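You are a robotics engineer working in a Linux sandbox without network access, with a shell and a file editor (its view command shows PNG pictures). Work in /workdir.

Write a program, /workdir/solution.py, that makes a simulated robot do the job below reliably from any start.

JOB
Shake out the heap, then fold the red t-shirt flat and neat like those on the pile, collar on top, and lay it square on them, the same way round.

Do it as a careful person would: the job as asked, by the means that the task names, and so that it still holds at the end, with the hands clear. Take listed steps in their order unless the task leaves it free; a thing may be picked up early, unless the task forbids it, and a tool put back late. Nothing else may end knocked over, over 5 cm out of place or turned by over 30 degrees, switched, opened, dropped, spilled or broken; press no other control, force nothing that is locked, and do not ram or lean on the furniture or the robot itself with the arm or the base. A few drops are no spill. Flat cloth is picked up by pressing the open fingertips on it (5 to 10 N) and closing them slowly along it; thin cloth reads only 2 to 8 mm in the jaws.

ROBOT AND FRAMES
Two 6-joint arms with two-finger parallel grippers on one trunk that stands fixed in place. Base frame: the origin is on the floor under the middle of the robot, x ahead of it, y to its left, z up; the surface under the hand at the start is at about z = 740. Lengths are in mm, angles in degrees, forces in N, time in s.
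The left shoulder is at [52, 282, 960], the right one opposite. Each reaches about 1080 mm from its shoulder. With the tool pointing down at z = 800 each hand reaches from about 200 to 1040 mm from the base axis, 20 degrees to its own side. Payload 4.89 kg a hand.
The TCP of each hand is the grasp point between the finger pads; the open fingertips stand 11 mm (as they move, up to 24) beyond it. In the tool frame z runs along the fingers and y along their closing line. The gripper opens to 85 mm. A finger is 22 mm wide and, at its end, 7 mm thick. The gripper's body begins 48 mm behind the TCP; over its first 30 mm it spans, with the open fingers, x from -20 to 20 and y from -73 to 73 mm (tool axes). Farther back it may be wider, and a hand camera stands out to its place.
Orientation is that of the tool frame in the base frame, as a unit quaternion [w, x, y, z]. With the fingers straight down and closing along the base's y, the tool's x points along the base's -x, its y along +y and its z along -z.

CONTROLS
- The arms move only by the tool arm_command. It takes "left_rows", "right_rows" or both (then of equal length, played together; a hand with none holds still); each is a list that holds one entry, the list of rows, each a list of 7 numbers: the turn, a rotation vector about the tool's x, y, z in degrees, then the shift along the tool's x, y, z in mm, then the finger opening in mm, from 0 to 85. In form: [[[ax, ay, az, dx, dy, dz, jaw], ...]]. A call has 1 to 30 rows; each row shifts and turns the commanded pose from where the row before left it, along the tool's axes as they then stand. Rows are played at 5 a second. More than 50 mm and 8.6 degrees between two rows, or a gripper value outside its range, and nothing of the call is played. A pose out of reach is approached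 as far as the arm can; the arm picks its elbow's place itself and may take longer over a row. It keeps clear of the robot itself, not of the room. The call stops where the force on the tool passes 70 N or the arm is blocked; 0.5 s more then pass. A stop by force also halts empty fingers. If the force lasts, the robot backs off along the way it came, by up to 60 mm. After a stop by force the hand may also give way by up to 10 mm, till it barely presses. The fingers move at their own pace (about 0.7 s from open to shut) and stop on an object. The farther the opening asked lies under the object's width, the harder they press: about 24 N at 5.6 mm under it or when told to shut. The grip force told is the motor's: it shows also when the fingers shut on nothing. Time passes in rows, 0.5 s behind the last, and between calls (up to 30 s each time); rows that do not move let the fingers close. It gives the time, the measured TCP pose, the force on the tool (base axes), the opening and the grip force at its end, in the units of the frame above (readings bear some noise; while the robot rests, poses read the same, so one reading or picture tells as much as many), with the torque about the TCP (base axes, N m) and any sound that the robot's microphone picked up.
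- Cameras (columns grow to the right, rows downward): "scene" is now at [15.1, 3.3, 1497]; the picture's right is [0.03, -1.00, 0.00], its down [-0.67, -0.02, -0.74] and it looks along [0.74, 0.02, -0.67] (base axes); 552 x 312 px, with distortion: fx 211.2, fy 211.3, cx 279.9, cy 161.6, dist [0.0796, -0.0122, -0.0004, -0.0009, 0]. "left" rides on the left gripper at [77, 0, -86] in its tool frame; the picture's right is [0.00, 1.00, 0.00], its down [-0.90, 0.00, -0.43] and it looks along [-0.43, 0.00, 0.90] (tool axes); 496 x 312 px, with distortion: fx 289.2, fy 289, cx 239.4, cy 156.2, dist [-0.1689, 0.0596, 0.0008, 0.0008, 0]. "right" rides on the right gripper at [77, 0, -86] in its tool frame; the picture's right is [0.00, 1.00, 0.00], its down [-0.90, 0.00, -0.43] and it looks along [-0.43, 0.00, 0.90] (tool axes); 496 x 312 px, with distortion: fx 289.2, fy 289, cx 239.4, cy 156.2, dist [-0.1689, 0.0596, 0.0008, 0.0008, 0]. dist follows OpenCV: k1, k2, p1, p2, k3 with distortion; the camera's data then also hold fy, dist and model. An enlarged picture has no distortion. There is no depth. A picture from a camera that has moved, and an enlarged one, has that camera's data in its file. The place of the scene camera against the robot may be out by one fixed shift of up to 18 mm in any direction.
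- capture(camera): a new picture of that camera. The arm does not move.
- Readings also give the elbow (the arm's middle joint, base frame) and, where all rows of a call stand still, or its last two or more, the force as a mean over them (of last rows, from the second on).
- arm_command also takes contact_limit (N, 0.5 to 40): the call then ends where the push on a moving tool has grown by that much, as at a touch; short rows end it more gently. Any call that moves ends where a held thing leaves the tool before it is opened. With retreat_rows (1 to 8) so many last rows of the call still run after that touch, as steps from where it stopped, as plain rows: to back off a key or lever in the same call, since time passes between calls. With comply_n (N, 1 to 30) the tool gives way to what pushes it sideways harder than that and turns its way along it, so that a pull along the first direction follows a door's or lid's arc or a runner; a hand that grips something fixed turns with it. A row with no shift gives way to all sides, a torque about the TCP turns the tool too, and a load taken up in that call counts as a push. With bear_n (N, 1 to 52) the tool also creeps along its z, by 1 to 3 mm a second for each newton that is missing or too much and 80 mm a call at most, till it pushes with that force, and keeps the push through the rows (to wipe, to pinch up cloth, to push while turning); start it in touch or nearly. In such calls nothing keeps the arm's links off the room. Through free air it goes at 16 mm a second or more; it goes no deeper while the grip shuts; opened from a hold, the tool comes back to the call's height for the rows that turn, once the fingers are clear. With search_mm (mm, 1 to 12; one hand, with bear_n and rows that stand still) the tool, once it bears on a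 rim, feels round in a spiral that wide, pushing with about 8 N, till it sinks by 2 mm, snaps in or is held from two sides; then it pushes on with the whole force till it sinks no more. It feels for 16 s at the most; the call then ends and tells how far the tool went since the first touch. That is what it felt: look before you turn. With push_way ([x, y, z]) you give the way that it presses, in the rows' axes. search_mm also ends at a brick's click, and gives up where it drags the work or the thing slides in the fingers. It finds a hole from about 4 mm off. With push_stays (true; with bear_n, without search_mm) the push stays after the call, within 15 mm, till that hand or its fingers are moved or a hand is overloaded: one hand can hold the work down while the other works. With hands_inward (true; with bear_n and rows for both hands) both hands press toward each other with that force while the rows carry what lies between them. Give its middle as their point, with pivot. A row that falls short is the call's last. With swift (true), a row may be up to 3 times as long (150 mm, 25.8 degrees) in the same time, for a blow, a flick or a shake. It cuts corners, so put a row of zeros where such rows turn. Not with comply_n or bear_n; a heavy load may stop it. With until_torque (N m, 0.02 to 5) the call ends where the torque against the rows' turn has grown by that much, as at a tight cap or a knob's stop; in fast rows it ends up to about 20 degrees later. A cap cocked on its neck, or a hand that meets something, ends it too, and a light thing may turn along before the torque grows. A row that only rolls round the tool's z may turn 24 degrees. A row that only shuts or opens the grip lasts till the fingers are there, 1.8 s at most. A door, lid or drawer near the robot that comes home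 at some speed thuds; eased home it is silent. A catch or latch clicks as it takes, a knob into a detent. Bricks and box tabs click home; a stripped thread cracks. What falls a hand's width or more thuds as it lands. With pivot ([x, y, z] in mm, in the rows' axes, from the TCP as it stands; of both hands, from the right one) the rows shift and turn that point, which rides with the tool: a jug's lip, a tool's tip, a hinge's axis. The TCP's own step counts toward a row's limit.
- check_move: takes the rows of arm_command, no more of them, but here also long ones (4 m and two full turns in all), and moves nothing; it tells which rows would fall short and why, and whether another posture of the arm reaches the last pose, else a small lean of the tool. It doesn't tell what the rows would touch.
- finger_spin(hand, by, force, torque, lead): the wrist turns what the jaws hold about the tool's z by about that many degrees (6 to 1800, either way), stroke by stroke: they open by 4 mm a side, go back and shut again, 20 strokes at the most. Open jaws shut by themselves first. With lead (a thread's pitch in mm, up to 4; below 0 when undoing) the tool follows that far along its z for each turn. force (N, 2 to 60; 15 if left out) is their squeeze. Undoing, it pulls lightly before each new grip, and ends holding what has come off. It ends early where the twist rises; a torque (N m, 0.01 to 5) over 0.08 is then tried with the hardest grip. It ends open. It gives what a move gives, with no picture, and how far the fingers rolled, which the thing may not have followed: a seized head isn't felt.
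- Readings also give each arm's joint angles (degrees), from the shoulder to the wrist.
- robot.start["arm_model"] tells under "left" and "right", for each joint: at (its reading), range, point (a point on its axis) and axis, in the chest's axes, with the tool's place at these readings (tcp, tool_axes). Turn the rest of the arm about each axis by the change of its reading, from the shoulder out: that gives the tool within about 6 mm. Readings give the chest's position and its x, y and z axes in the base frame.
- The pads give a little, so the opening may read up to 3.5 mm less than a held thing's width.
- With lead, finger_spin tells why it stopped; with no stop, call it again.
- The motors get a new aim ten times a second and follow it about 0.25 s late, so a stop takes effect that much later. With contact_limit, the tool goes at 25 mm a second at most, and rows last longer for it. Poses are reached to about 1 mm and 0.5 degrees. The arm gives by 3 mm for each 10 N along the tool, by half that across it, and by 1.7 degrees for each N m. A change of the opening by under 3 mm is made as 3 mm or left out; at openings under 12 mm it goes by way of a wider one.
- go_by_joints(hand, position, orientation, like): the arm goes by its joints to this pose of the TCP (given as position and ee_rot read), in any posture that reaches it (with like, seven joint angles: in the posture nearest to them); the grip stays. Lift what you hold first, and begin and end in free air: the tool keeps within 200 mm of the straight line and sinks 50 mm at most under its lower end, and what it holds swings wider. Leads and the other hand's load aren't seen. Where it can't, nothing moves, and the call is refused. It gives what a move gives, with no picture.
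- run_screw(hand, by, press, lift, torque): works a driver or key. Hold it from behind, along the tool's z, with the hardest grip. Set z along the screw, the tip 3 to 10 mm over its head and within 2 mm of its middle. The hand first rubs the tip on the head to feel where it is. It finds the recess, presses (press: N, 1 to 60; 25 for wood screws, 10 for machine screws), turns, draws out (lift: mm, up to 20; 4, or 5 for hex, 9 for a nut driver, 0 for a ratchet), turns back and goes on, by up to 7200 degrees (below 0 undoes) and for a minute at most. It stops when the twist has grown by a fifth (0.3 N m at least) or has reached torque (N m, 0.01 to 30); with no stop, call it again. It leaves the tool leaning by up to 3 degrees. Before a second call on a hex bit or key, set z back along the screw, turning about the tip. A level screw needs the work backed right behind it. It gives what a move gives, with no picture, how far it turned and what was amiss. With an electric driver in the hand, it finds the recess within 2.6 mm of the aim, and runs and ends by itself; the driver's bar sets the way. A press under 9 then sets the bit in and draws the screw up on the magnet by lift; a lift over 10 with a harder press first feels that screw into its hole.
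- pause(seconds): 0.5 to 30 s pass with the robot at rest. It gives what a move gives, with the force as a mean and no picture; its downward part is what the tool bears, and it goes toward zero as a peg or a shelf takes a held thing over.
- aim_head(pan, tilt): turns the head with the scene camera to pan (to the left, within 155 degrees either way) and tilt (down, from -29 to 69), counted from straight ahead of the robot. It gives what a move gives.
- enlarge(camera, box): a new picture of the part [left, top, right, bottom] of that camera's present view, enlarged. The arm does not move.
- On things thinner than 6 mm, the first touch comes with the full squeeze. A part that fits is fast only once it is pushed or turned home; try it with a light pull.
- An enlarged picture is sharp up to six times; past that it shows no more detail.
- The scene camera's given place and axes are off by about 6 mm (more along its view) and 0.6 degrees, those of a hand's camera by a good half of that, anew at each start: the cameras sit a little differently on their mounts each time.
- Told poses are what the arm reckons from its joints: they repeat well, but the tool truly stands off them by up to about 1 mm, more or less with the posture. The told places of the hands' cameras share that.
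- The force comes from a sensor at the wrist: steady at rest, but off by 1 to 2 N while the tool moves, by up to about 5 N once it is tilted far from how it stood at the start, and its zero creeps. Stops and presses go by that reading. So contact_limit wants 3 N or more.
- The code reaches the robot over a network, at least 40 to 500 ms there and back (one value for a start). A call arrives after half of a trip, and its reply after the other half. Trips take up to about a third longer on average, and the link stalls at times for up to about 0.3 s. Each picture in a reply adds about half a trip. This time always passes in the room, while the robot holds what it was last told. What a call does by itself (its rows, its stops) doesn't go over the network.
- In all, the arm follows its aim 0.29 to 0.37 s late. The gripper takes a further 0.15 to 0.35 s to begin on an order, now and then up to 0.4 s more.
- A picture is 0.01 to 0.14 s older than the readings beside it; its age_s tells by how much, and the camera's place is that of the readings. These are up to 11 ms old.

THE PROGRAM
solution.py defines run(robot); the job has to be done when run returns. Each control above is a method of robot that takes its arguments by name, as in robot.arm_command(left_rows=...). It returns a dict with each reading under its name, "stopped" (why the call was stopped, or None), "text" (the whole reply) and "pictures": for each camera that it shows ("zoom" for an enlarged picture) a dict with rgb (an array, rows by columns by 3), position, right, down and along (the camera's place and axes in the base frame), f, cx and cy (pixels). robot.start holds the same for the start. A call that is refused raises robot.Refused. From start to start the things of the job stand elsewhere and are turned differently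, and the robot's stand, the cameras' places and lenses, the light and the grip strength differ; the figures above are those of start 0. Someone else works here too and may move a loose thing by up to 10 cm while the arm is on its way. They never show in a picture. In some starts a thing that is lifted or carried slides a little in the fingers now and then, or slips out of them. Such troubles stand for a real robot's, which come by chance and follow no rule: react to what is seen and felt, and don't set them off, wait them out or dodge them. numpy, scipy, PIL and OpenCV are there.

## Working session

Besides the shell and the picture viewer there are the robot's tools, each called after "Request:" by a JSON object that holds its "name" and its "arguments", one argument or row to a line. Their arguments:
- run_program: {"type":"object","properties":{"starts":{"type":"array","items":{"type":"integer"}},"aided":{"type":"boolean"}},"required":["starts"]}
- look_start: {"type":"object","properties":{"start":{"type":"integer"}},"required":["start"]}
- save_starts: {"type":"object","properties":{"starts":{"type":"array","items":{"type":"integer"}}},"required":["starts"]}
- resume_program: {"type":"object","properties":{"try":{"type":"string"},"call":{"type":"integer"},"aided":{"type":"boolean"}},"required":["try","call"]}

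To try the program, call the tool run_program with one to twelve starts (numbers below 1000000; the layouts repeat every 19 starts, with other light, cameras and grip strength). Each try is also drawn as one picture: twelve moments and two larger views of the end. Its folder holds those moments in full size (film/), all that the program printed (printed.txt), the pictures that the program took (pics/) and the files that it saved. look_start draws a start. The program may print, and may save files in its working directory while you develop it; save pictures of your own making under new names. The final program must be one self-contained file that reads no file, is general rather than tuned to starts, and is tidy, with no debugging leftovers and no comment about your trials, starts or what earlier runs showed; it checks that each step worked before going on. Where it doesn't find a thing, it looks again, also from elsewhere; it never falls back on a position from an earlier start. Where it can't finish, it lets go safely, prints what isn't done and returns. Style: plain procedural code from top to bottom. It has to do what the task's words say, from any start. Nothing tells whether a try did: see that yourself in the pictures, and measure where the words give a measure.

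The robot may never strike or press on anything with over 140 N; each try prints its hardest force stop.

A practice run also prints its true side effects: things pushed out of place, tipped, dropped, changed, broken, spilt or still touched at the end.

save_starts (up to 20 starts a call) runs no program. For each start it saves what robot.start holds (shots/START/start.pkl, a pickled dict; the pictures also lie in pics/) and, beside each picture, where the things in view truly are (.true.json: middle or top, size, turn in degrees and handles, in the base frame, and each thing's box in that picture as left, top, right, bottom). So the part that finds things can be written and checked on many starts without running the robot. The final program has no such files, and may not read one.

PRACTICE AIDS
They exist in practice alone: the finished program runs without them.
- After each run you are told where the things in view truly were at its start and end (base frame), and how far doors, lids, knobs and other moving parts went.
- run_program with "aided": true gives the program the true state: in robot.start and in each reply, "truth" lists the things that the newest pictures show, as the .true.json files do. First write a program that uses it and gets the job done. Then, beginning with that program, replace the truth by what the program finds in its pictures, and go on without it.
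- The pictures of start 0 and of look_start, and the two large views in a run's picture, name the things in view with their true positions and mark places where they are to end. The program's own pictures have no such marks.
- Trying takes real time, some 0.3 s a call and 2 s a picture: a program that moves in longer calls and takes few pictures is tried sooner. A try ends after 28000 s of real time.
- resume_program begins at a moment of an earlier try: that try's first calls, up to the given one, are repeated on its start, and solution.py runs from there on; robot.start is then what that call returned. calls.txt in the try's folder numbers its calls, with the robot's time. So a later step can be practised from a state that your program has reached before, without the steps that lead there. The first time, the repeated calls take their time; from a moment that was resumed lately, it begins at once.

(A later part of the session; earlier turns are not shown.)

View /workdir/v/sc0.png

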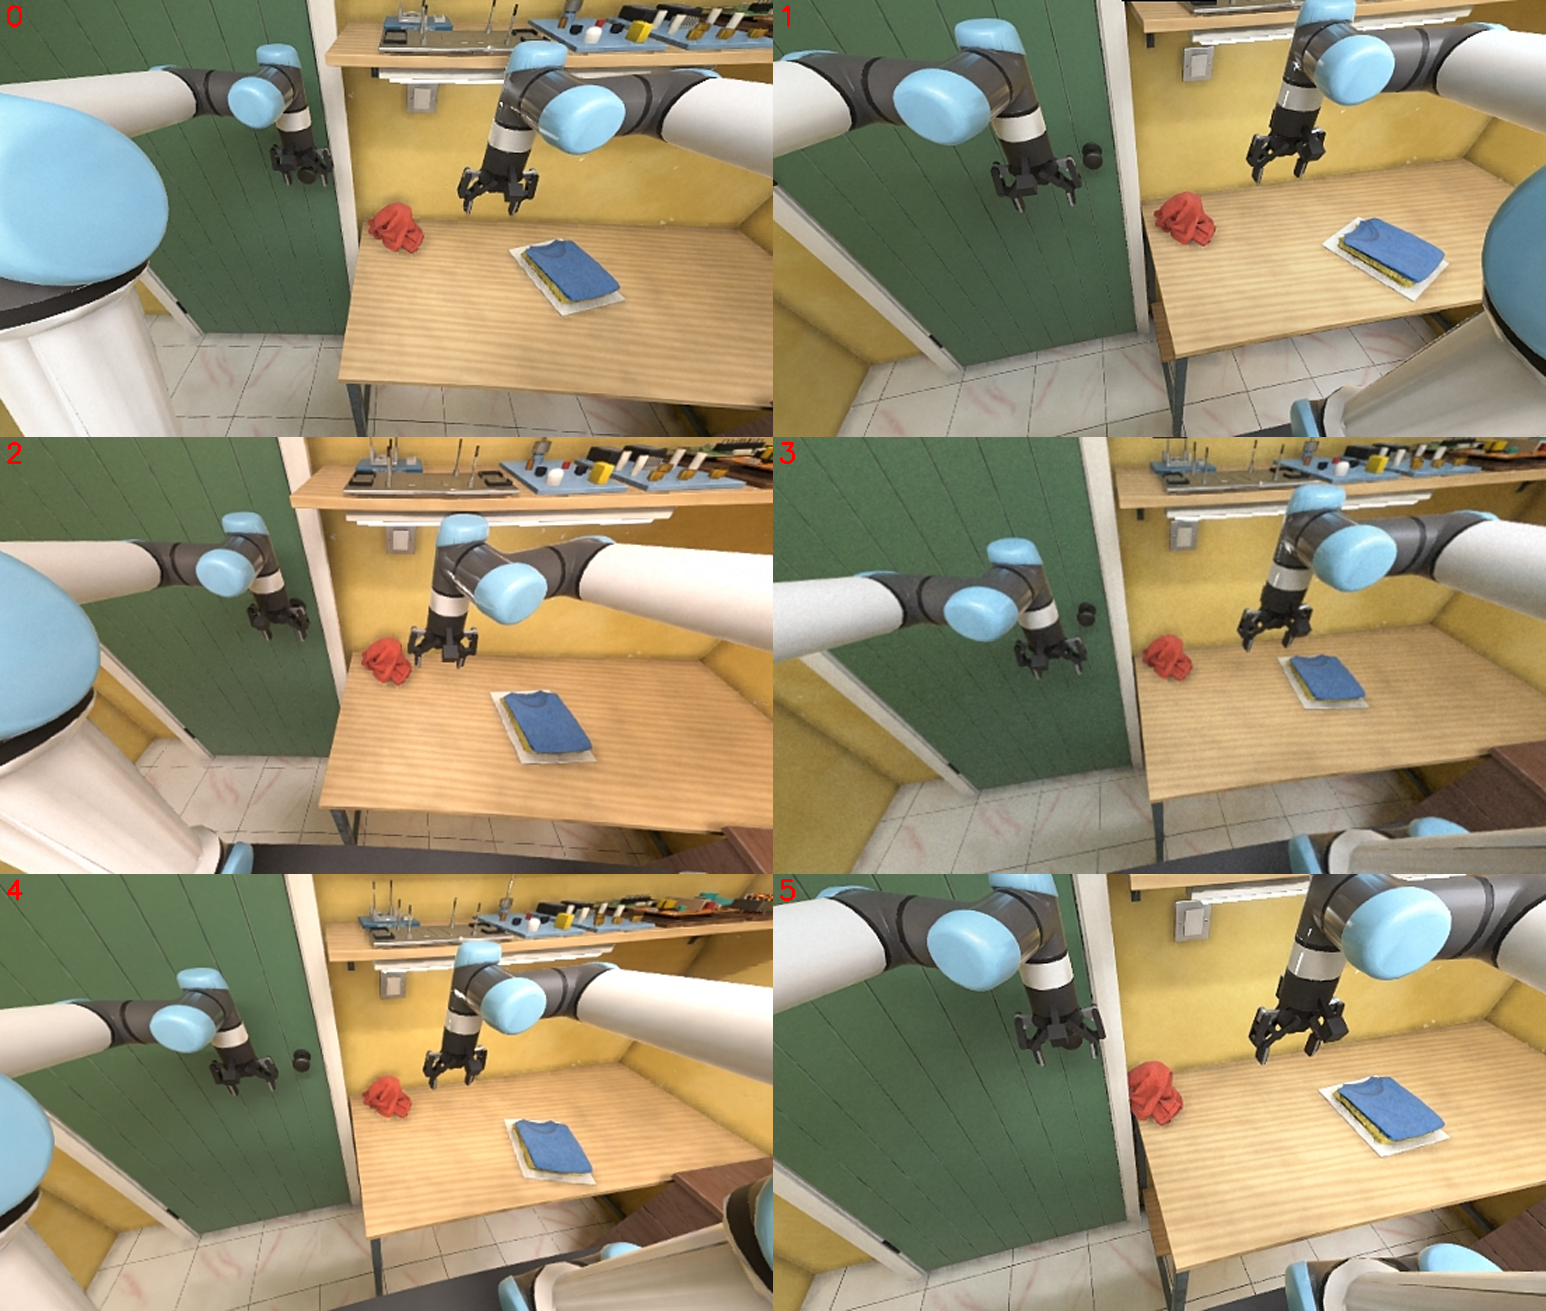

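View /workdir/v/sc6.png

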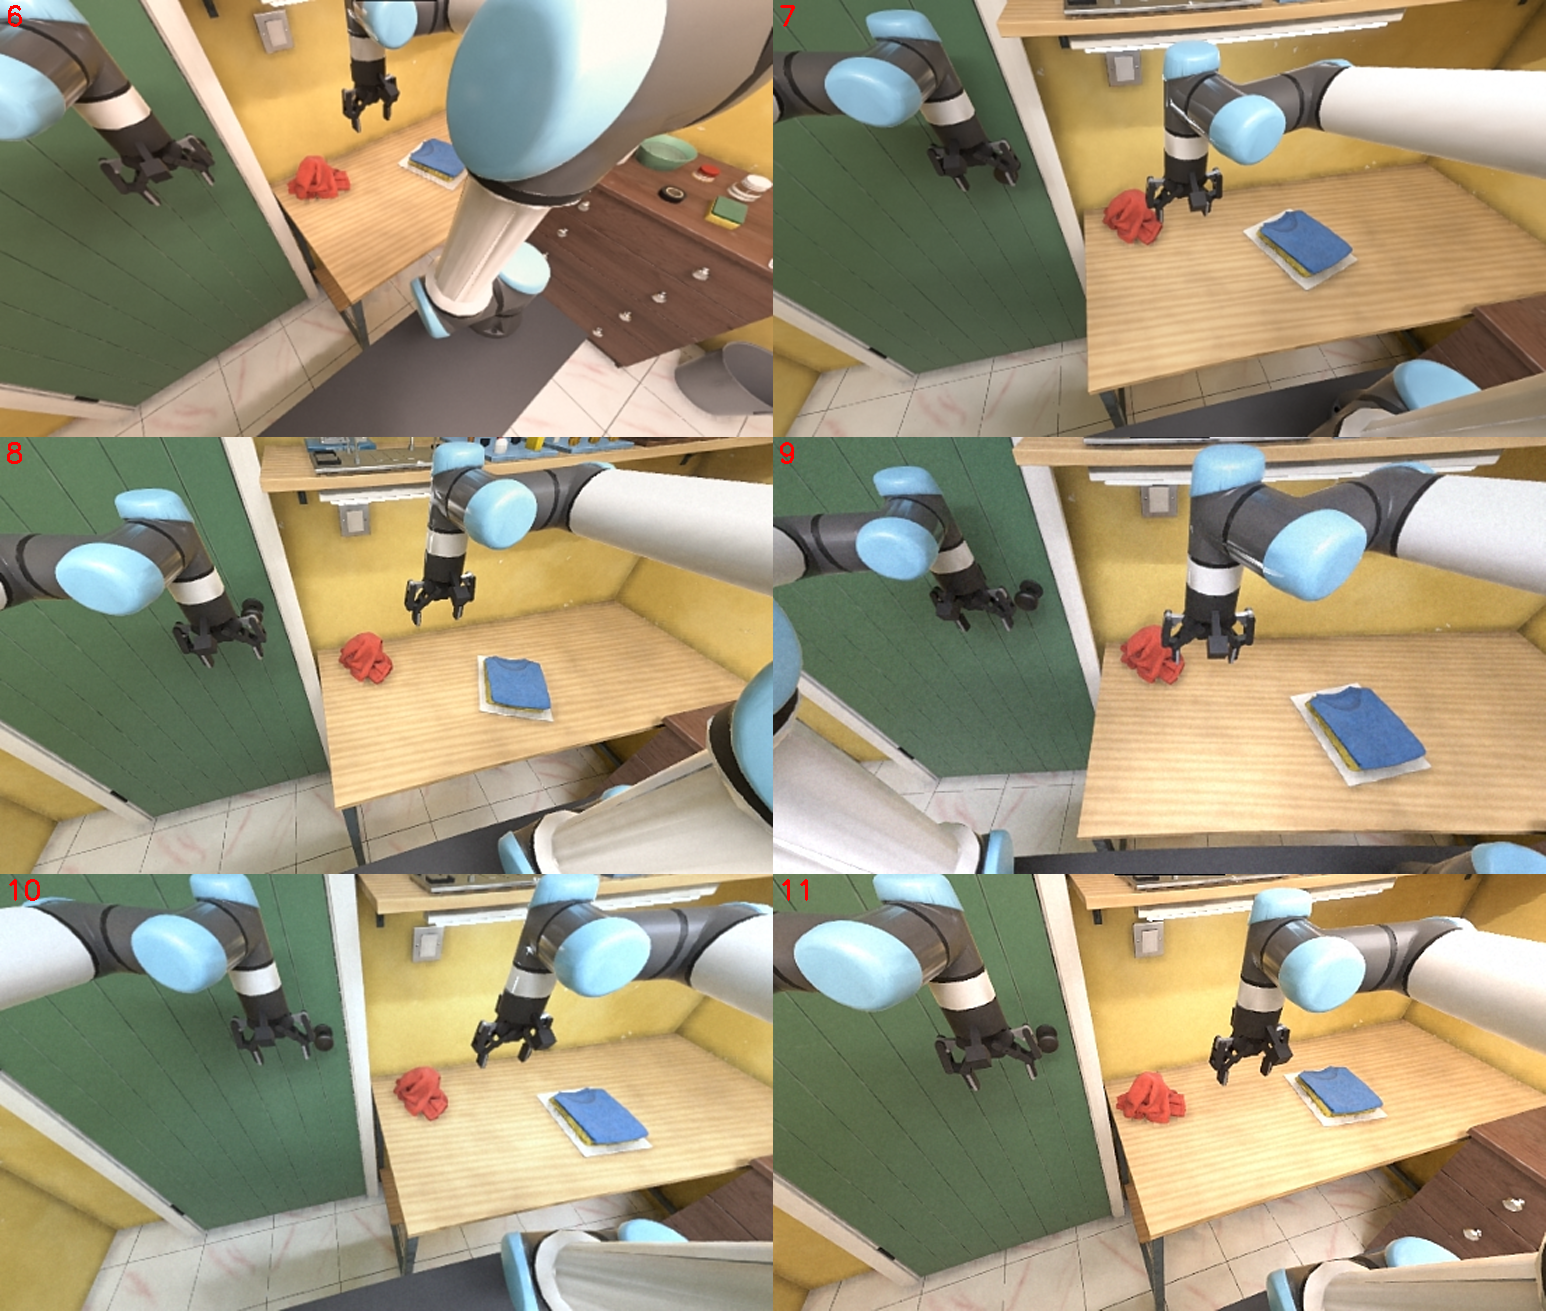

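View /workdir/v/sc12.png

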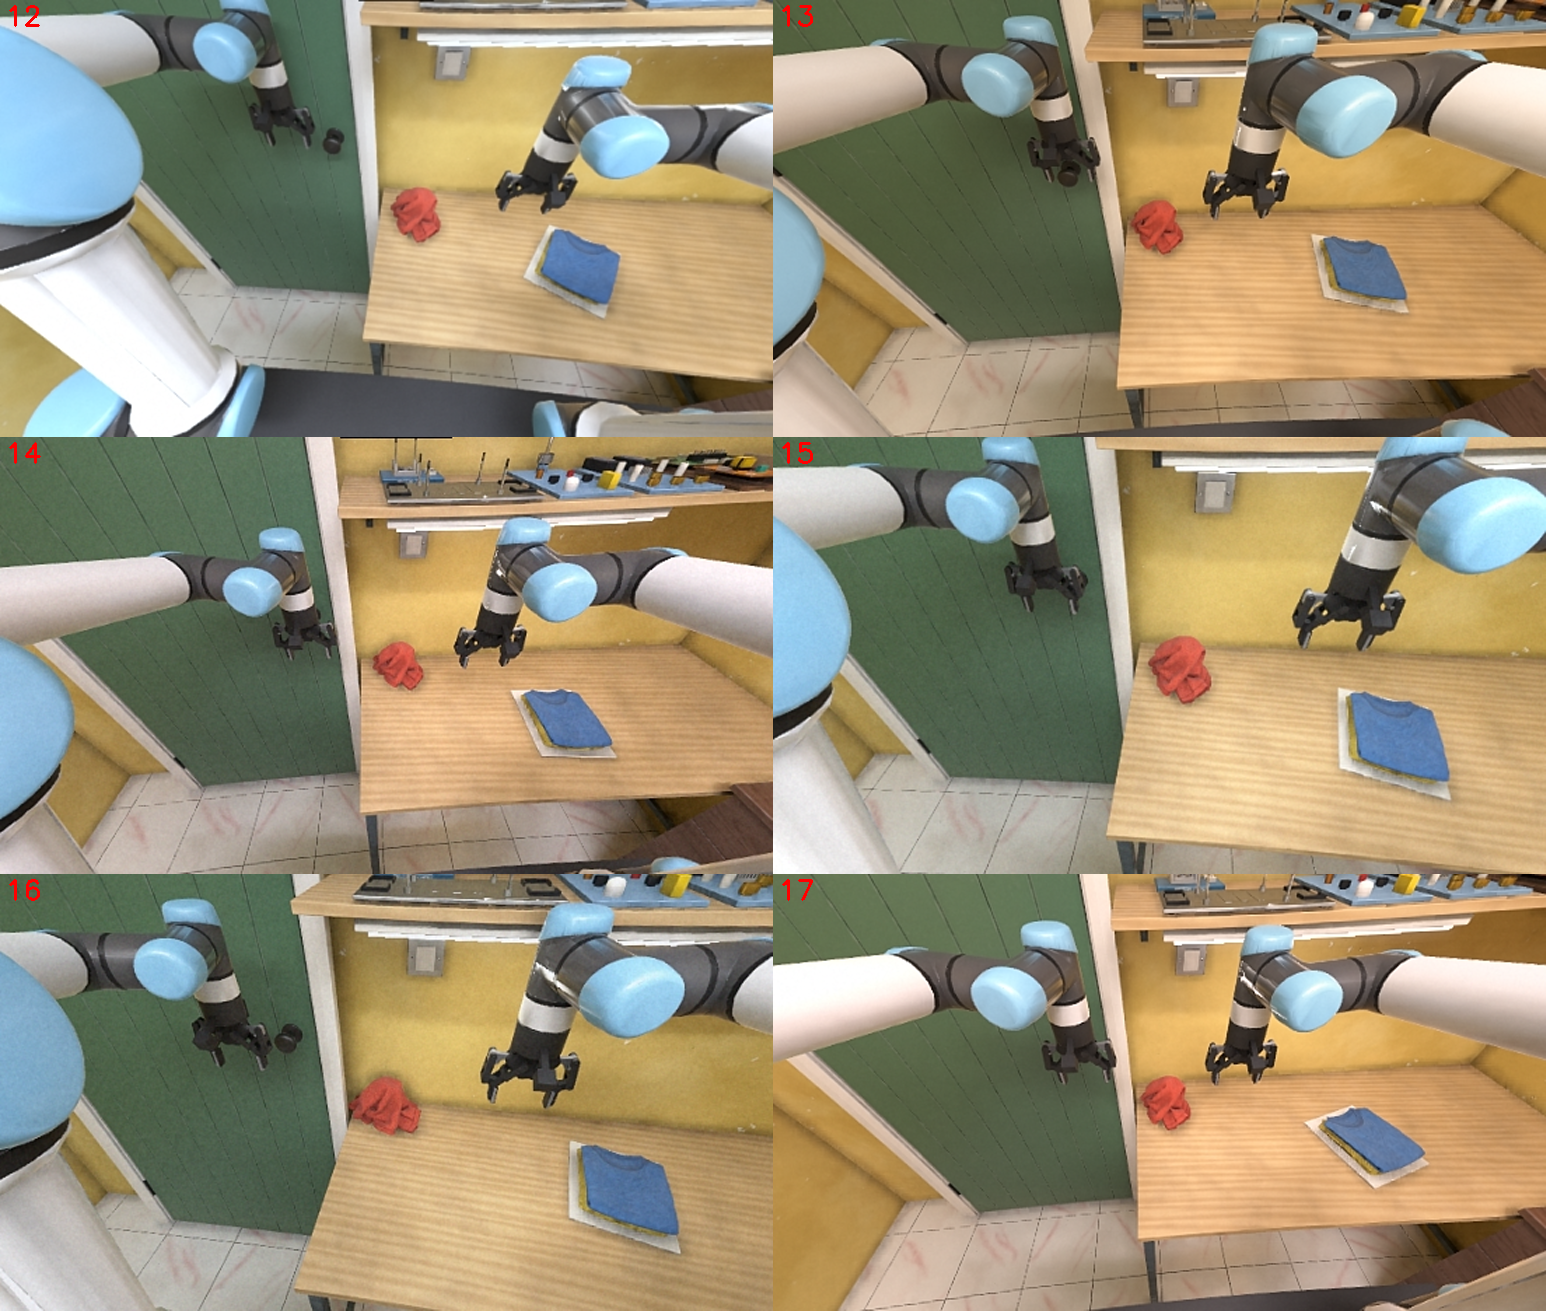

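```bash
cd /workdir; python3 -c "
import json,pickle,numpy as np
for i in range(19):
    T={}
    for c in ('scene','left','right'):
        for t in json.load(open(f'shots/{i}/pics/000_{c}.true.json'))['things']: T[t['name']]=t
    s=pickle.load(open(f'shots/{i}/start.pkl','rb'))
    d=T['door']['pivot']; o=np.array([d[0]-790,d[1]-992,0])
    b=T.get('folded blue t-shirt')
    print(i,'off',o[:2],'heap',np.array(T['red t-shirt']['centre'])-o,'blue',(np.array(b['centre'])-o,b['yaw']) if b else None, 'L',s['left_position'],'R',s['right_position'],s['head pan, tilt'],s['pictures']['scene']['position'],s['pictures']['scene']['f'],s['pictures']['left']['f'])
    if i in (12,18): print(T)
"; cat shots/12/pics/000_right.true.json; python3 -c "
import pickle
s=pickle.load(open('/workdir/shots/0/start.pkl','rb'));print(list(s))"
```

```text
0 off [0. 0.] heap [818.  15. 772.] blue None L [674.8, 249.4, 1050.8] R [527.5, -188.3, 1090.1] [1.9, 42.2] [  15.1    3.3 1497. ] 211.2 289.2
1 off [  50. -250.] heap [743.   9. 772.] blue None L [549.1, 112.2, 1082.9] R [533.3, -367.8, 1094.0] [-11.4, 42.7] [  12.6  -19.8 1496.1] 230.2 289.2
2 off [-50.  50.] heap [824.  -5. 772.] blue None L [599.0, 313.6, 1011.9] R [464.2, -97.7, 1054.4] [2.1, 43.9] [  13.3    3.6 1494.1] 189.6 289.2
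3 off [   0. -150.] heap [822.  11. 772.] blue None L [531.3, 178.3, 1010.7] R [466.4, -310.5, 1087.0] [-8.2, 42.3] [  14.   -14.5 1496.9] 195.1 289.2
4 off [   0. -150.] heap [827. -15. 773.] blue None L [648.8, 243.0, 1016.7] R [492.5, -267.7, 1084.2] [-11.3, 41.8] [  13.6  -20.  1497.8] 185.3 289.2
5 off [ -50. -250.] heap [800.  83. 771.] blue None L [560.1, 25.3, 1076.6] R [436.1, -351.1, 1105.4] [-13.9, 44.6] [   9.8  -23.6 1492.8] 249.7 289.2
6 off [   0. -300.] heap [783. -14. 772.] blue None L [559.9, 22.4, 1076.2] R [537.3, -414.8, 1083.6] [-37.2, 50.6] [ -13.1  -55.3 1482.8] 197.2 289.2
7 off [-50. -50.] heap [806. -21. 772.] blue None L [618.6, 234.5, 1056.2] R [446.7, -159.3, 1049.0] [-11.7, 46.2] [   8.9  -19.7 1490.2] 219.6 289.2
8 off [   0. -100.] heap [785. -29. 772.] blue None L [531.2, 178.0, 1062.0] R [497.7, -257.8, 1109.0] [-14.3, 43.9] [  10.4  -24.5 1494.2] 208.4 289.2
9 off [-100.   50.] heap [812. -16. 772.] blue None L [569.0, 390.8, 1010.9] R [381.9, -68.9, 1086.6] [-1.9, 47.1] [   9.8   -3.2 1488.7] 229.6 289.2
10 off [ -50. -250.] heap [756. -24. 772.] blue None L [551.1, 102.5, 1093.8] R [438.9, -349.2, 1095.6] [-12.4, 45.8] [   9.   -20.9 1490.8] 204.9 289.2
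11 off [  50. -250.] heap [726.  13. 772.] blue None L [552.7, 93.5, 1110.5] R [444.7, -341.4, 1087.7] [-18.0, 42.7] [   9.6  -31.2 1496. ] 232.2 289.2
12 off [-50. -50.] heap [750.   9. 772.] blue (array([ 570., -475.,  779.]), -121.0) L [642.9, 316.6, 1058.2] R [489.1, -273.8, 1017.5] [4.3, 48.8] [   7.5    7.  1485.8] 196.4 289.2
{'red t-shirt': {'name': 'red t-shirt', 'centre': [700.0, -41.0, 772.0], 'corners': [[572.0, -45.0, 749.0], [624.0, -119.0, 742.0], [818.0, -9.0, 743.0], [782.0, 36.0, 744.0]], 'top_z': 851.0, 'own_corners': [[723.0, 35.0, 741.0], [705.0, -36.0, 741.0], [590.0, -53.0, 741.0], [791.0, -16.0, 741.0]], 'lies_open': 0.21, 'neck': [649.0, -112.0, 745.0], 'box': [331, 148, 439, 274]}, 'door': {'name': 'door', 'centre': [764.0, 549.0, 999.0], 'handles': [[694.0, 222.0, 1020.0]], 'moves': 'turns', 'axis': [0.0, 0.0, -1.0], 'pivot': [740.0, 942.0, 1000.0], 'now': 0.0, 'shut_open': [0.0, 100.0], 'box': [450, 116, 501, 255]}, 'folded blue t-shirt': {'name': 'folded blue t-shirt', 'centre': [520.0, -525.0, 779.0], 'size': [189.0, 229.0, 21.0], 'yaw': -121.0, 'tilt': 0, 'foot_top_z': [769.0, 790.0], 'box': [-21, -1, 131, 200]}, 'folded yellow t-shirt': {'name': 'folded yellow t-shirt', 'centre': [528.0, -522.0, 758.0], 'size': [189.0, 229.0, 21.0], 'yaw': -123.0, 'tilt': 0, 'foot_top_z': [746.0, 770.0], 'box': [23, 8, 141, 198]}, 'white laundry board': {'name': 'white laundry board', 'centre': [526.0, -524.0, 744.0], 'size': [210.0, 260.0, 8.0], 'yaw': -122.0, 'tilt': 0, 'foot_top_z': [740.0, 748.0], 'box': [-21, -16, 168, 214]}, 'light switch rocker': {'name': 'light switch rocker', 'centre': [834.0, -100.0, 1193.0], 'handles': [[834.0, -100.0, 1173.0]], 'moves': 'turns', 'axis': [0.0, -1.0, 0.0], 'pivot': [835.0, -100.0, 1193.0], 'now': 7.0, 'shut_open':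 [-7.0, 7.0]}}
13 off [-50. -50.] heap [815.  29. 772.] blue None L [609.9, 184.4, 1083.0] R [440.5, -176.3, 1105.3] [-3.0, 44.4] [  12.7   -5.2 1493.3] 205.7 289.2
14 off [   0. -100.] heap [821.  -6. 772.] blue (array([ 536., -501.,  779.]), -92.0) L [596.0, 153.2, 1019.5] R [491.7, -268.7, 1060.1] [-5.2, 41.5] [  15.4   -9.2 1498.3] 199.8 289.2
15 off [0. 0.] heap [769.   8. 772.] blue (array([ 574., -496.,  779.]), -104.0) L [644.0, 284.9, 1040.2] R [505.1, -242.7, 1089.7] [3.7, 43.4] [  13.7    6.5 1495. ] 254.2 289.2
16 off [  0. 100.] heap [835.  40. 773.] blue (array([ 634., -565.,  779.]), -103.0) L [617.6, 416.0, 1043.9] R [540.6, -147.8, 1076.1] [8.2, 40.8] [  15.5   14.6 1499.5] 253.6 289.2
{"time_s": 0.0, "things": [{"name": "red t-shirt", "centre": [700.0, -41.0, 772.0], "corners": [[572.0, -45.0, 749.0], [624.0, -119.0, 742.0], [818.0, -9.0, 743.0], [782.0, 36.0, 744.0]], "top_z": 851.0, "own_corners": [[723.0, 35.0, 741.0], [705.0, -36.0, 741.0], [590.0, -53.0, 741.0], [791.0, -16.0, 741.0]], "lies_open": 0.21, "neck": [649.0, -112.0, 745.0], "box": [331, 148, 439, 274]}, {"name": "door", "centre": [764.0, 549.0, 999.0], "handles": [[694.0, 222.0, 1020.0]], "moves": "turns", "axis": [0.0, 0.0, -1.0], "pivot": [740.0, 942.0, 1000.0], "now": 0.0, "shut_open": [0.0, 100.0], "box": [450, 116, 501, 255]}, {"name": "folded blue t-shirt", "centre": [520.0, -525.0, 779.0], "size": [189.0, 229.0, 21.0], "yaw": -121.0, "tilt": 0, "foot_top_z": [769.0, 790.0], "box": [-21, -1, 131, 200]}, {"name": "folded yellow t-shirt", "centre": [528.0, -522.0, 758.0], "size": [189.0, 229.0, 21.0], "yaw": -123.0, "tilt": 0, "foot_top_z": [746.0, 770.0], "box": [23, 8, 141, 198]}, {"name": "white laundry board", "centre": [526.0, -524.0, 744.0], "size": [210.0, 260.0, 8.0], "yaw":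 -122.0, "tilt": 0, "foot_top_z": [740.0, 748.0], "box": [-21, -16, 168, 214]}, {"name": "light switch rocker", "centre": [834.0, -100.0, 1193.0], "handles": [[834.0, -100.0, 1173.0]], "moves": "turns", "axis": [0.0, -1.0, 0.0], "pivot": [835.0, -100.0, 1193.0], "now": 7.0, "shut_open": [-7.0, 7.0]}]}['stopped', 'text', 'time_s', 'left_position', 'left_ee_rot', 'left_force', 'left_moment', 'left_finger_gap', 'left_finger_force', 'left_joint angles', 'left_elbow', 'right_position', 'right_ee_rot', 'right_force', 'right_moment', 'right_finger_gap', 'right_finger_force', 'right_joint angles', 'right_elbow', 'chest position', 'chest axes', 'head pan, tilt', 'pictures', 'arm_model']Traceback (most recent call last):
  File "<string>", line 8, in <module>
    d=T['door']['pivot']; o=np.array([d[0]-790,d[1]-992,0])
      ~^^^^^^^^
KeyError: 'door'
```

Request:
{"name": "look_start", "arguments": {
  "start": 12
}}

```text
time_s: 0.0
left_position: [642.9, 316.6, 1058.2]
left_ee_rot: [0.0, 0.0, 1.0, 0.0]
left_force: [0.0, 0.0, 0.0]
left_moment: [0.0, 0.0, 0.0]
left_finger_gap: 85.3
left_finger_force: 0.1
left_joint angles: [-3.0, 12.4, 0.0, 88.6, 101.1, 90.0, -3.0]
left_elbow: [152.1, 418.0, 1375.0]
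right_position: [489.1, -273.8, 1017.5]
right_ee_rot: [0.0, 0.0, 1.0, 0.0]
right_force: [0.0, 0.0, 0.0]
right_moment: [0.0, 0.0, 0.0]
right_finger_gap: 85.3
right_finger_force: 0.0
right_joint angles: [1.6, -5.2, 0.0, 113.6, 108.3, 90.0, 1.7]
right_elbow: [21.2, -414.1, 1383.2]
chest position: [-0.1, -0.0, 960.1]
chest axes: [[1.0, 0.0, 0.0], [0.0, 1.0, 0.0], [0.0, 0.0, 1.0]]
head pan, tilt: [4.3, 48.8]
pictures: runs/002_start12/pics/000_scene.png, runs/002_start12/pics/000_right.png, runs/002_start12/pics/000_left.png
```

View /workdir/runs/002_start12/pics/000_scene.png

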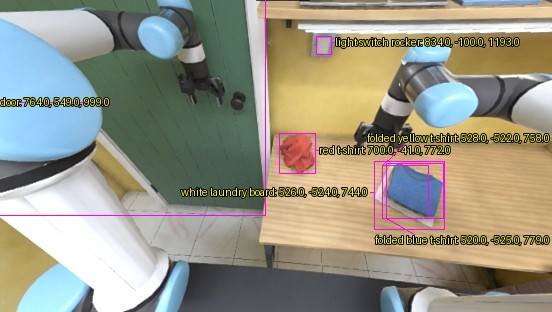

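```bash
cd /workdir; python3 -c "
import cv2,numpy as np
ims=[]
for i in (0,12,13,16,9,5):
    for c in ('right',):
        im=cv2.imread(f'shots/{i}/pics/000_{c}.png'); im=cv2.resize(im,None,fx=1.55,fy=1.55,interpolation=cv2.INTER_CUBIC); cv2.putText(im,str(i),(5,25),0,0.9,(0,0,255),2); ims.append(im)
cv2.imwrite(f'v/a.png',np.vstack([np.hstack(ims[k:k+2]) for k in (0,2,4)]))
"
```

```text
(no output)
```

View /workdir/v/a.png

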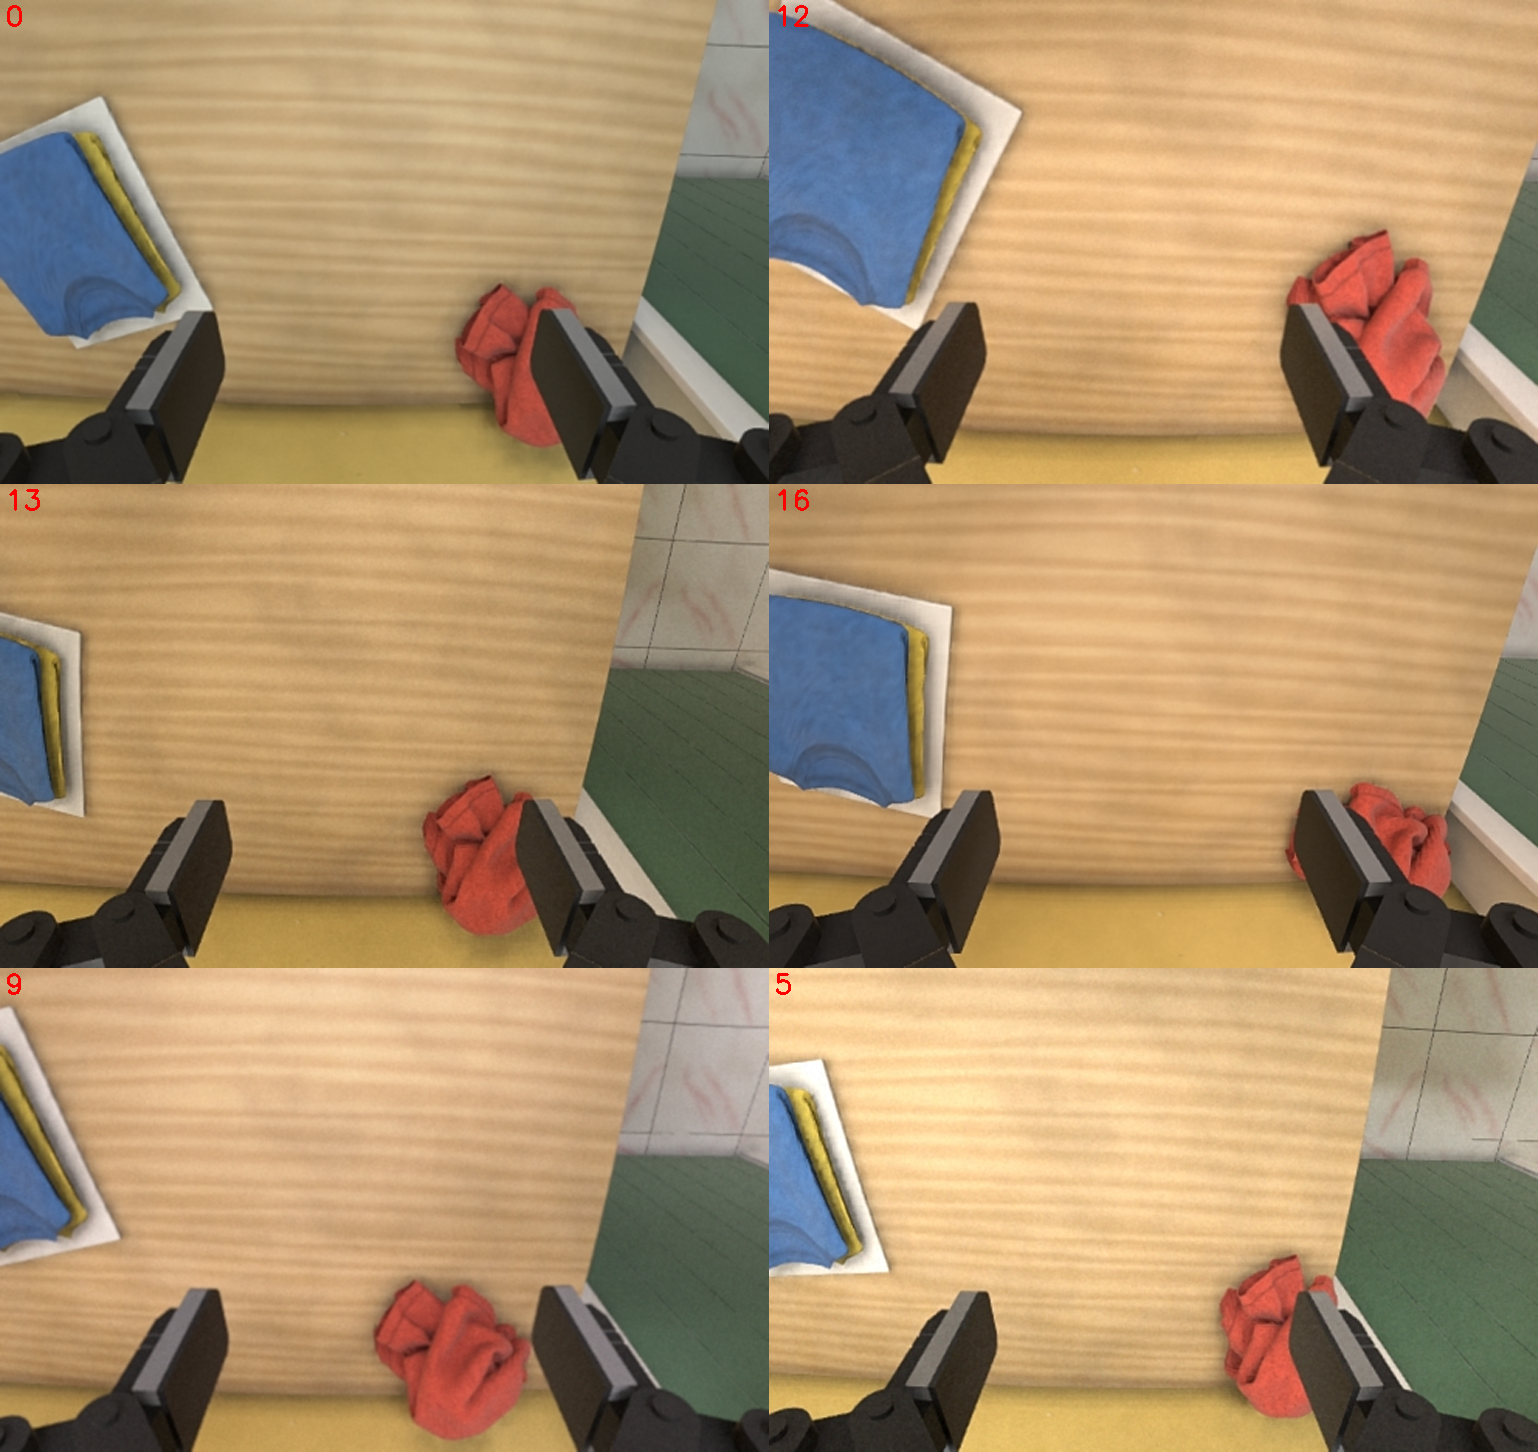

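```bash
cd /workdir; cat > dev.py <<'EOF'
import cv2, numpy as np, json, pickle
def load(path):
    c=json.load(open(path.replace('.png','.json')))
    c={k:(np.array(v,float) if isinstance(v,list) else v) for k,v in c.items()}
    c['rgb']=cv2.imread(path)[:,:,::-1].copy()
    return c
def project(p,P):
    d=np.asarray(P,float)-p['position']
    z=d@p['along']; z=np.where(z>1e-6,z,np.nan)
    x=d@p['right']/z; y=d@p['down']/z
    k=p.get('dist')
    if k is not None:
        r2=x*x+y*y; g=1+k[0]*r2+k[1]*r2*r2+k[4]*r2**3
        x,y=x*g+2*k[2]*x*y+k[3]*(r2+2*x*x), y*g+k[2]*(r2+2*y*y)+2*k[3]*x*y
        x=np.where(r2<3.5,x,np.nan)
    return np.stack([p['f']*x+p['cx'],p.get('fy',p['f'])*y+p['cy']],-1)
def top(p,x0,x1,y0,y1,z=740,s=2.0):
    X,Y=np.meshgrid(np.arange(x1,x0,-s),np.arange(y1,y0,-s),indexing='ij')
    uv=np.nan_to_num(project(p,np.stack([X,Y,np.full_like(X,z)],-1)),nan=-10).astype(np.float32)
    return cv2.remap(p['rgb'],uv[...,0],uv[...,1],cv2.INTER_CUBIC)
def grid(im,x0,x1,y0,y1,s,step=100):
    im=im.copy()
    for x in range(int(np.ceil(x0/step))*step,int(x1),step):
        r=int((x1-x)/s); cv2.line(im,(0,r),(im.shape[1],r),(255,255,255),1); cv2.putText(im,str(x),(2,r-2),0,0.4,(0,0,0),1)
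    for y in range(int(np.ceil(y0/step))*step,int(y1),step):
        r=int((y1-y)/s); cv2.line(im,(r,0),(r,im.shape[0]),(255,255,255),1); cv2.putText(im,str(y),(r+2,12),0,0.4,(0,0,0),1)
    return im
def save(n,im): cv2.imwrite(n,np.ascontiguousarray(im[:,:,::-1]))
def sheet(ims,cols,w=None):
    if w: ims=[cv2.resize(i,(w,int(i.shape[0]*w/i.shape[1])),interpolation=cv2.INTER_AREA if w<i.shape[1] else cv2.INTER_CUBIC) for i in ims]
    H=max(i.shape[0] for i in ims);W=max(i.shape[1] for i in ims)
    ims=[np.pad(i,((0,H-i.shape[0]),(0,W-i.shape[1]),(0,0))) for i in ims]
    while len(ims)%cols: ims.append(np.zeros_like(ims[0]))
    return np.vstack([np.hstack(ims[k:k+cols]) for k in range(0,len(ims),cols)])
EOF
python3 -c "
from dev import *
ims=[]
for i in (0,4,11,16):
    p=load(f'shots/{i}/pics/000_scene.png')
    ims.append(grid(top(p,0,1100,-1200,400,s=2.2),0,1100,-1200,400,2.2))
save('v/a.png',sheet(ims,2))
"
```

```text
(no output)
```

View /workdir/v/a.png

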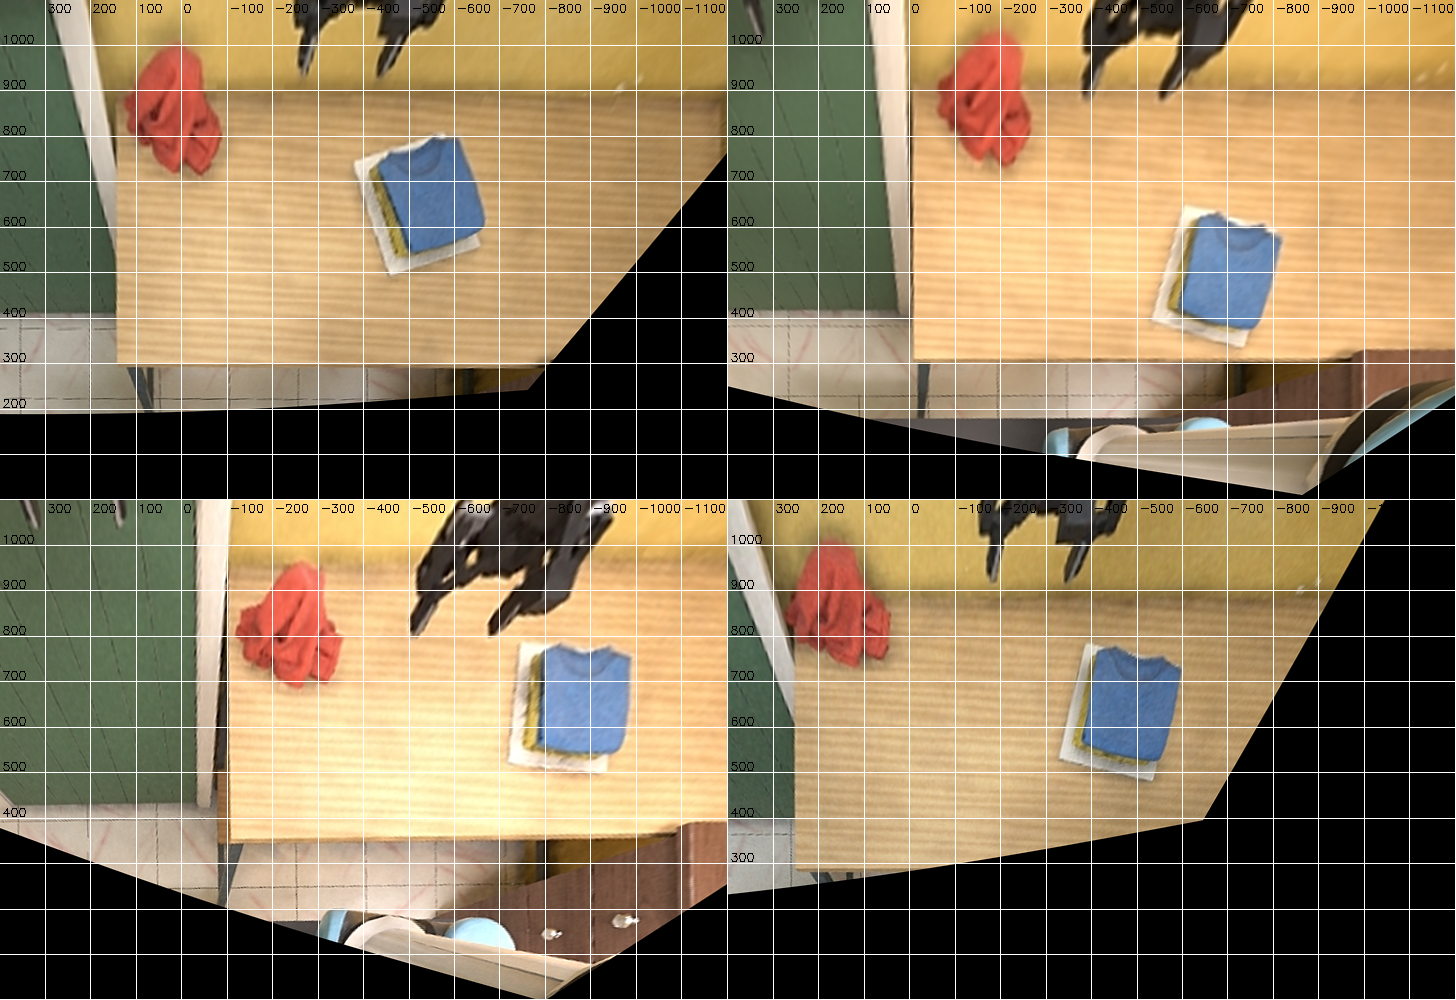

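```bash
cd /workdir; cat > lib0.py <<'EOF'
import numpy as np, cv2, time, json, pickle
from scipy.spatial.transform import Rotation as Rot

S = {}
HANDS = ("left", "right")

def down(yaw=0.0, pitch=0.0, roll=0.0):
    base = Rot.from_quat([0, 1, 0, 0])
    return Rot.from_euler("z", yaw, degrees=True) * Rot.from_euler("y", -pitch, degrees=True) * Rot.from_euler("x", roll, degrees=True) * base

def note(r):
    if "left_position" in r:
        S["r"] = r
    if r.get("stopped"):
        print("stopped:", r["stopped"])
    return r

def pos(h): return np.array(S["r"][h + "_position"], float)
def rot(h):
    w, x, y, z = S["r"][h + "_ee_rot"]
    return Rot.from_quat([x, y, z, w])

def rows_of(p, R, path):
    out = []
    for q, Q, jaw in path:
        out.append([*map(float, (R.inv() * Q).as_rotvec(degrees=True)), *map(float, R.inv().apply(q - p)), float(jaw)])
        p, R = q, Q
    return out

def play(paths, **kw):
    rows = {h: rows_of(pos(h), rot(h), paths[h]) for h in paths}
    n = len(next(iter(rows.values())))
    for k in range(0, n, 30):
        r = note(S["robot"].arm_command(**{h + "_rows": [rows[h][k:k + 30]] for h in rows}, **kw))
        if r["stopped"]: break
    for h in paths: S["jaw"][h] = paths[h][-1][2]
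    return r

def move(step=45.0, hold=0, opts={}, **goals):
    n = 1; G = {}
    for h, g in goals.items():
        g = list(g) + [None] * (3 - len(g))
        p = pos(h) if g[0] is None else np.array(g[0], float)
        R = rot(h) if g[1] is None else g[1]
        jaw = S["jaw"][h] if g[2] is None else g[2]
        G[h] = p, R, jaw
        n = max(n, int(np.ceil(np.linalg.norm(p - pos(h)) / step)), int(np.ceil(np.degrees((rot(h).inv() * R).magnitude()) / 8.0)))
    paths = {}
    for h, (p, R, jaw) in G.items():
        v = (rot(h).inv() * R).as_rotvec()
        paths[h] = [(pos(h) + (p - pos(h)) * t, rot(h) * Rot.from_rotvec(v * t), jaw) for t in list(np.arange(1, n + 1) / n) + [1.0] * hold]
    return play(paths, **opts)

def begin(robot):
    S["robot"] = robot; S["r"] = robot.start; S["t0"] = time.time()
    S["jaw"] = {h: (85.0 if robot.start[h + "_finger_gap"] > 80 else 0.0 if robot.start[h + "_finger_gap"] < 12 else robot.start[h + "_finger_gap"]) for h in HANDS}

def tell(tag, r=None):
    r = r or S["r"]
    t = [x for x in r.get("truth", []) if x["name"].startswith("red")]
    print(tag, "t=%.1f real=%.0f" % (S["r"]["time_s"], time.time() - S["t0"]), *[(h[0], S["r"][h + "_position"], S["r"][h + "_force"], S["r"][h + "_finger_gap"]) for h in HANDS], list(r.get("pictures", {})), t[:1])
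EOF
cat > e.py <<'EOF'
def run(robot):
    import os
    begin(robot)
    print(os.getcwd(), os.listdir('.'))
    T = {t["name"]: t for t in robot.start["truth"]}
    c = np.array(T["red t-shirt"]["centre"])
    r = move(left=([450, 450, 1050], down()), right=([c[0]-60, c[1], 950], down()))
    print(r["text"]); tell("above")
    r = robot.enlarge(camera="right", box=[124, 78, 372, 234]); print(r["text"]); print({k:(v if k!='rgb' else v.shape) for k,v in r["pictures"]["zoom"].items()}); tell("zoom", r)
    move(right=([c[0]-10, c[1], 900], down()))
    move(right=([c[0]-10, c[1], 800], down())); tell("down")
    move(right=(None, None, 0), hold=4); tell("shut")
    move(right=([620, -100, 1000], down())); tell("lift")
    move(right=([480, -100, 1250], down())); tell("lift")
    r = robot.capture(camera="scene"); tell("cap", r)
    move(left=([450, 400, 1000], down(-90, 65))); tell("look")
    r = robot.capture(camera="left"); tell("cap", r)
EOF
cat lib0.py e.py > solution.py
```

```text
(no output)
```

Request:
{"name": "run_program", "arguments": {
  "starts": [0],
  "aided": true
}}

```text
start 0: the program ran to its end; ended at 13 s after 10 calls; force stops 0; side effects: none; picture: runs/003_start0/film.png
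truly, at the start (base frame, mm): red t-shirt middle [818.0, 15.0, 772.0], its own corners (two of the hem, then the upper outer ends) [[806.0, 93.0, 741.0], [821.0, 22.0, 741.0], [725.0, -44.0, 741.0], [885.0, 75.0, 741.0]], the middle of its top edge [804.0, -71.0, 745.0], 20% lying open; door middle [814.0, 599.0, 999.0], turned to 0.0 degrees (shut 0.0, open 100.0); light switch rocker middle [884.0, -50.0, 1193.0], turned to 7.0 degrees (shut -7.0, open 7.0)
truly, at the end (base frame, mm): red t-shirt middle [818.0, 15.0, 772.0], its own corners (two of the hem, then the upper outer ends) [[806.0, 93.0, 741.0], [821.0, 22.0, 741.0], [725.0, -44.0, 741.0], [885.0, 75.0, 741.0]], the middle of its top edge [804.0, -71.0, 745.0], 20% lying open; light switch rocker middle [884.0, -50.0, 1193.0], turned to 7.0 degrees (shut -7.0, open 7.0); door middle [814.0, 599.0, 999.0], turned to 0.0 degrees (shut 0.0, open 100.0)
truly, parts that move: door turns from 0 (shut) to 100 (open) degrees: 0 at the start, 0 to 0 on the way, 0 at the end; light switch rocker turns from -7 (shut) to 7 (open) degrees: 7 at the start, 7 to 7 on the way, 7 at the end
lies_open': 0.2, 'neck': [804.0, -71.0, 745.0]}]
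stopped: stopped in row 2 (right hand): the arm was blocked (hand on something outside); the commanded pose is now the measured one
lift t=7.4 real=8 ('l', [645.9, 278.4, 1047.6], [0.2, 0.6, -0.1], 85.1) ('r', [551.3, -144.5, 1055.1], [0.3, 0.1, 0.1], 0.0) [] [{'name': 'red t-shirt', 'centre': [818.0, 15.0, 772.0], 'corners': [[706.0, -44.0, 749.0], [784.0, -88.0, 742.0], [899.0, 3.0, 743.0], [855.0, 122.0, 744.0]], 'top_z': 851.0, 'own_corners': [[806.0, 93.0, 741.0], [821.0, 22.0, 741.0], [725.0, -44.0, 741.0], [885.0, 75.0, 741.0]], 'lies_open': 0.2, 'neck': [804.0, -71.0, 745.0]}]
lift t=9.1 real=10 ('l', [645.8, 278.4, 1047.6], [0.2, 0.4, 0.1], 85.1) ('r', [479.1, -100.7, 1249.8], [0.1, 0.4, -0.6], 0.0) [] [{'name': 'red t-shirt', 'centre': [818.0, 15.0, 772.0], 'corners': [[706.0, -44.0, 749.0], [784.0, -88.0, 742.0], [899.0, 3.0, 743.0], [855.0, 122.0, 744.0]], 'top_z': 851.0, 'own_corners': [[806.0, 93.0, 741.0], [821.0, 22.0, 741.0], [725.0, -44.0, 741.0], [885.0, 75.0, 741.0]], 'lies_open': 0.2, 'neck': [804.0, -71.0, 745.0]}]
cap t=9.1 real=11 ('l', [645.8, 278.4, 1047.6], [0.2, 0.4, 0.1], 85.1) ('r', [479.1, -100.7, 1249.8], [0.1, 0.4, -0.6], 0.0) ['scene'] [{'name': 'red t-shirt', 'centre': [818.0, 15.0, 772.0], 'corners': [[706.0, -44.0, 749.0], [784.0, -88.0, 742.0], [899.0, 3.0, 743.0], [855.0, 122.0, 744.0]], 'top_z': 851.0, 'own_corners': [[806.0, 93.0, 741.0], [821.0, 22.0, 741.0], [725.0, -44.0, 741.0], [885.0, 75.0, 741.0]], 'lies_open': 0.2, 'neck': [804.0, -71.0, 745.0]}]
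look t=12.9 real=15 ('l', [449.8, 400.6, 1000.0], [2.4, -2.0, 2.2], 85.1) ('r', [479.4, -100.5, 1249.8], [0.2, 0.2, -0.5], 0.0) [] [{'name': 'red t-shirt', 'centre': [818.0, 15.0, 772.0], 'corners': [[706.0, -44.0, 749.0], [784.0, -88.0, 742.0], [899.0, 3.0, 743.0], [855.0, 122.0, 744.0]], 'top_z': 851.0, 'own_corners': [[806.0, 93.0, 741.0], [821.0, 22.0, 741.0], [725.0, -44.0, 741.0], [885.0, 75.0, 741.0]], 'lies_open': 0.2, 'neck': [804.0, -71.0, 745.0]}]
cap t=12.9 real=16 ('l', [449.8, 400.6, 1000.0], [2.4, -2.0, 2.2], 85.1) ('r', [479.4, -100.5, 1249.8], [0.2, 0.2, -0.5], 0.0) ['left'] [{'name': 'red t-shirt', 'centre': [818.0, 15.0, 772.0], 'corners': [[706.0, -44.0, 749.0], [784.0, -88.0, 742.0], [899.0, 3.0, 743.0], [855.0, 122.0, 744.0]], 'top_z': 851.0, 'own_corners': [[806.0, 93.0, 741.0], [821.0, 22.0, 741.0], [725.0, -44.0, 741.0], [885.0, 75.0, 741.0]], 'lies_open': 0.2, 'neck': [804.0, -71.0, 745.0]}]
```

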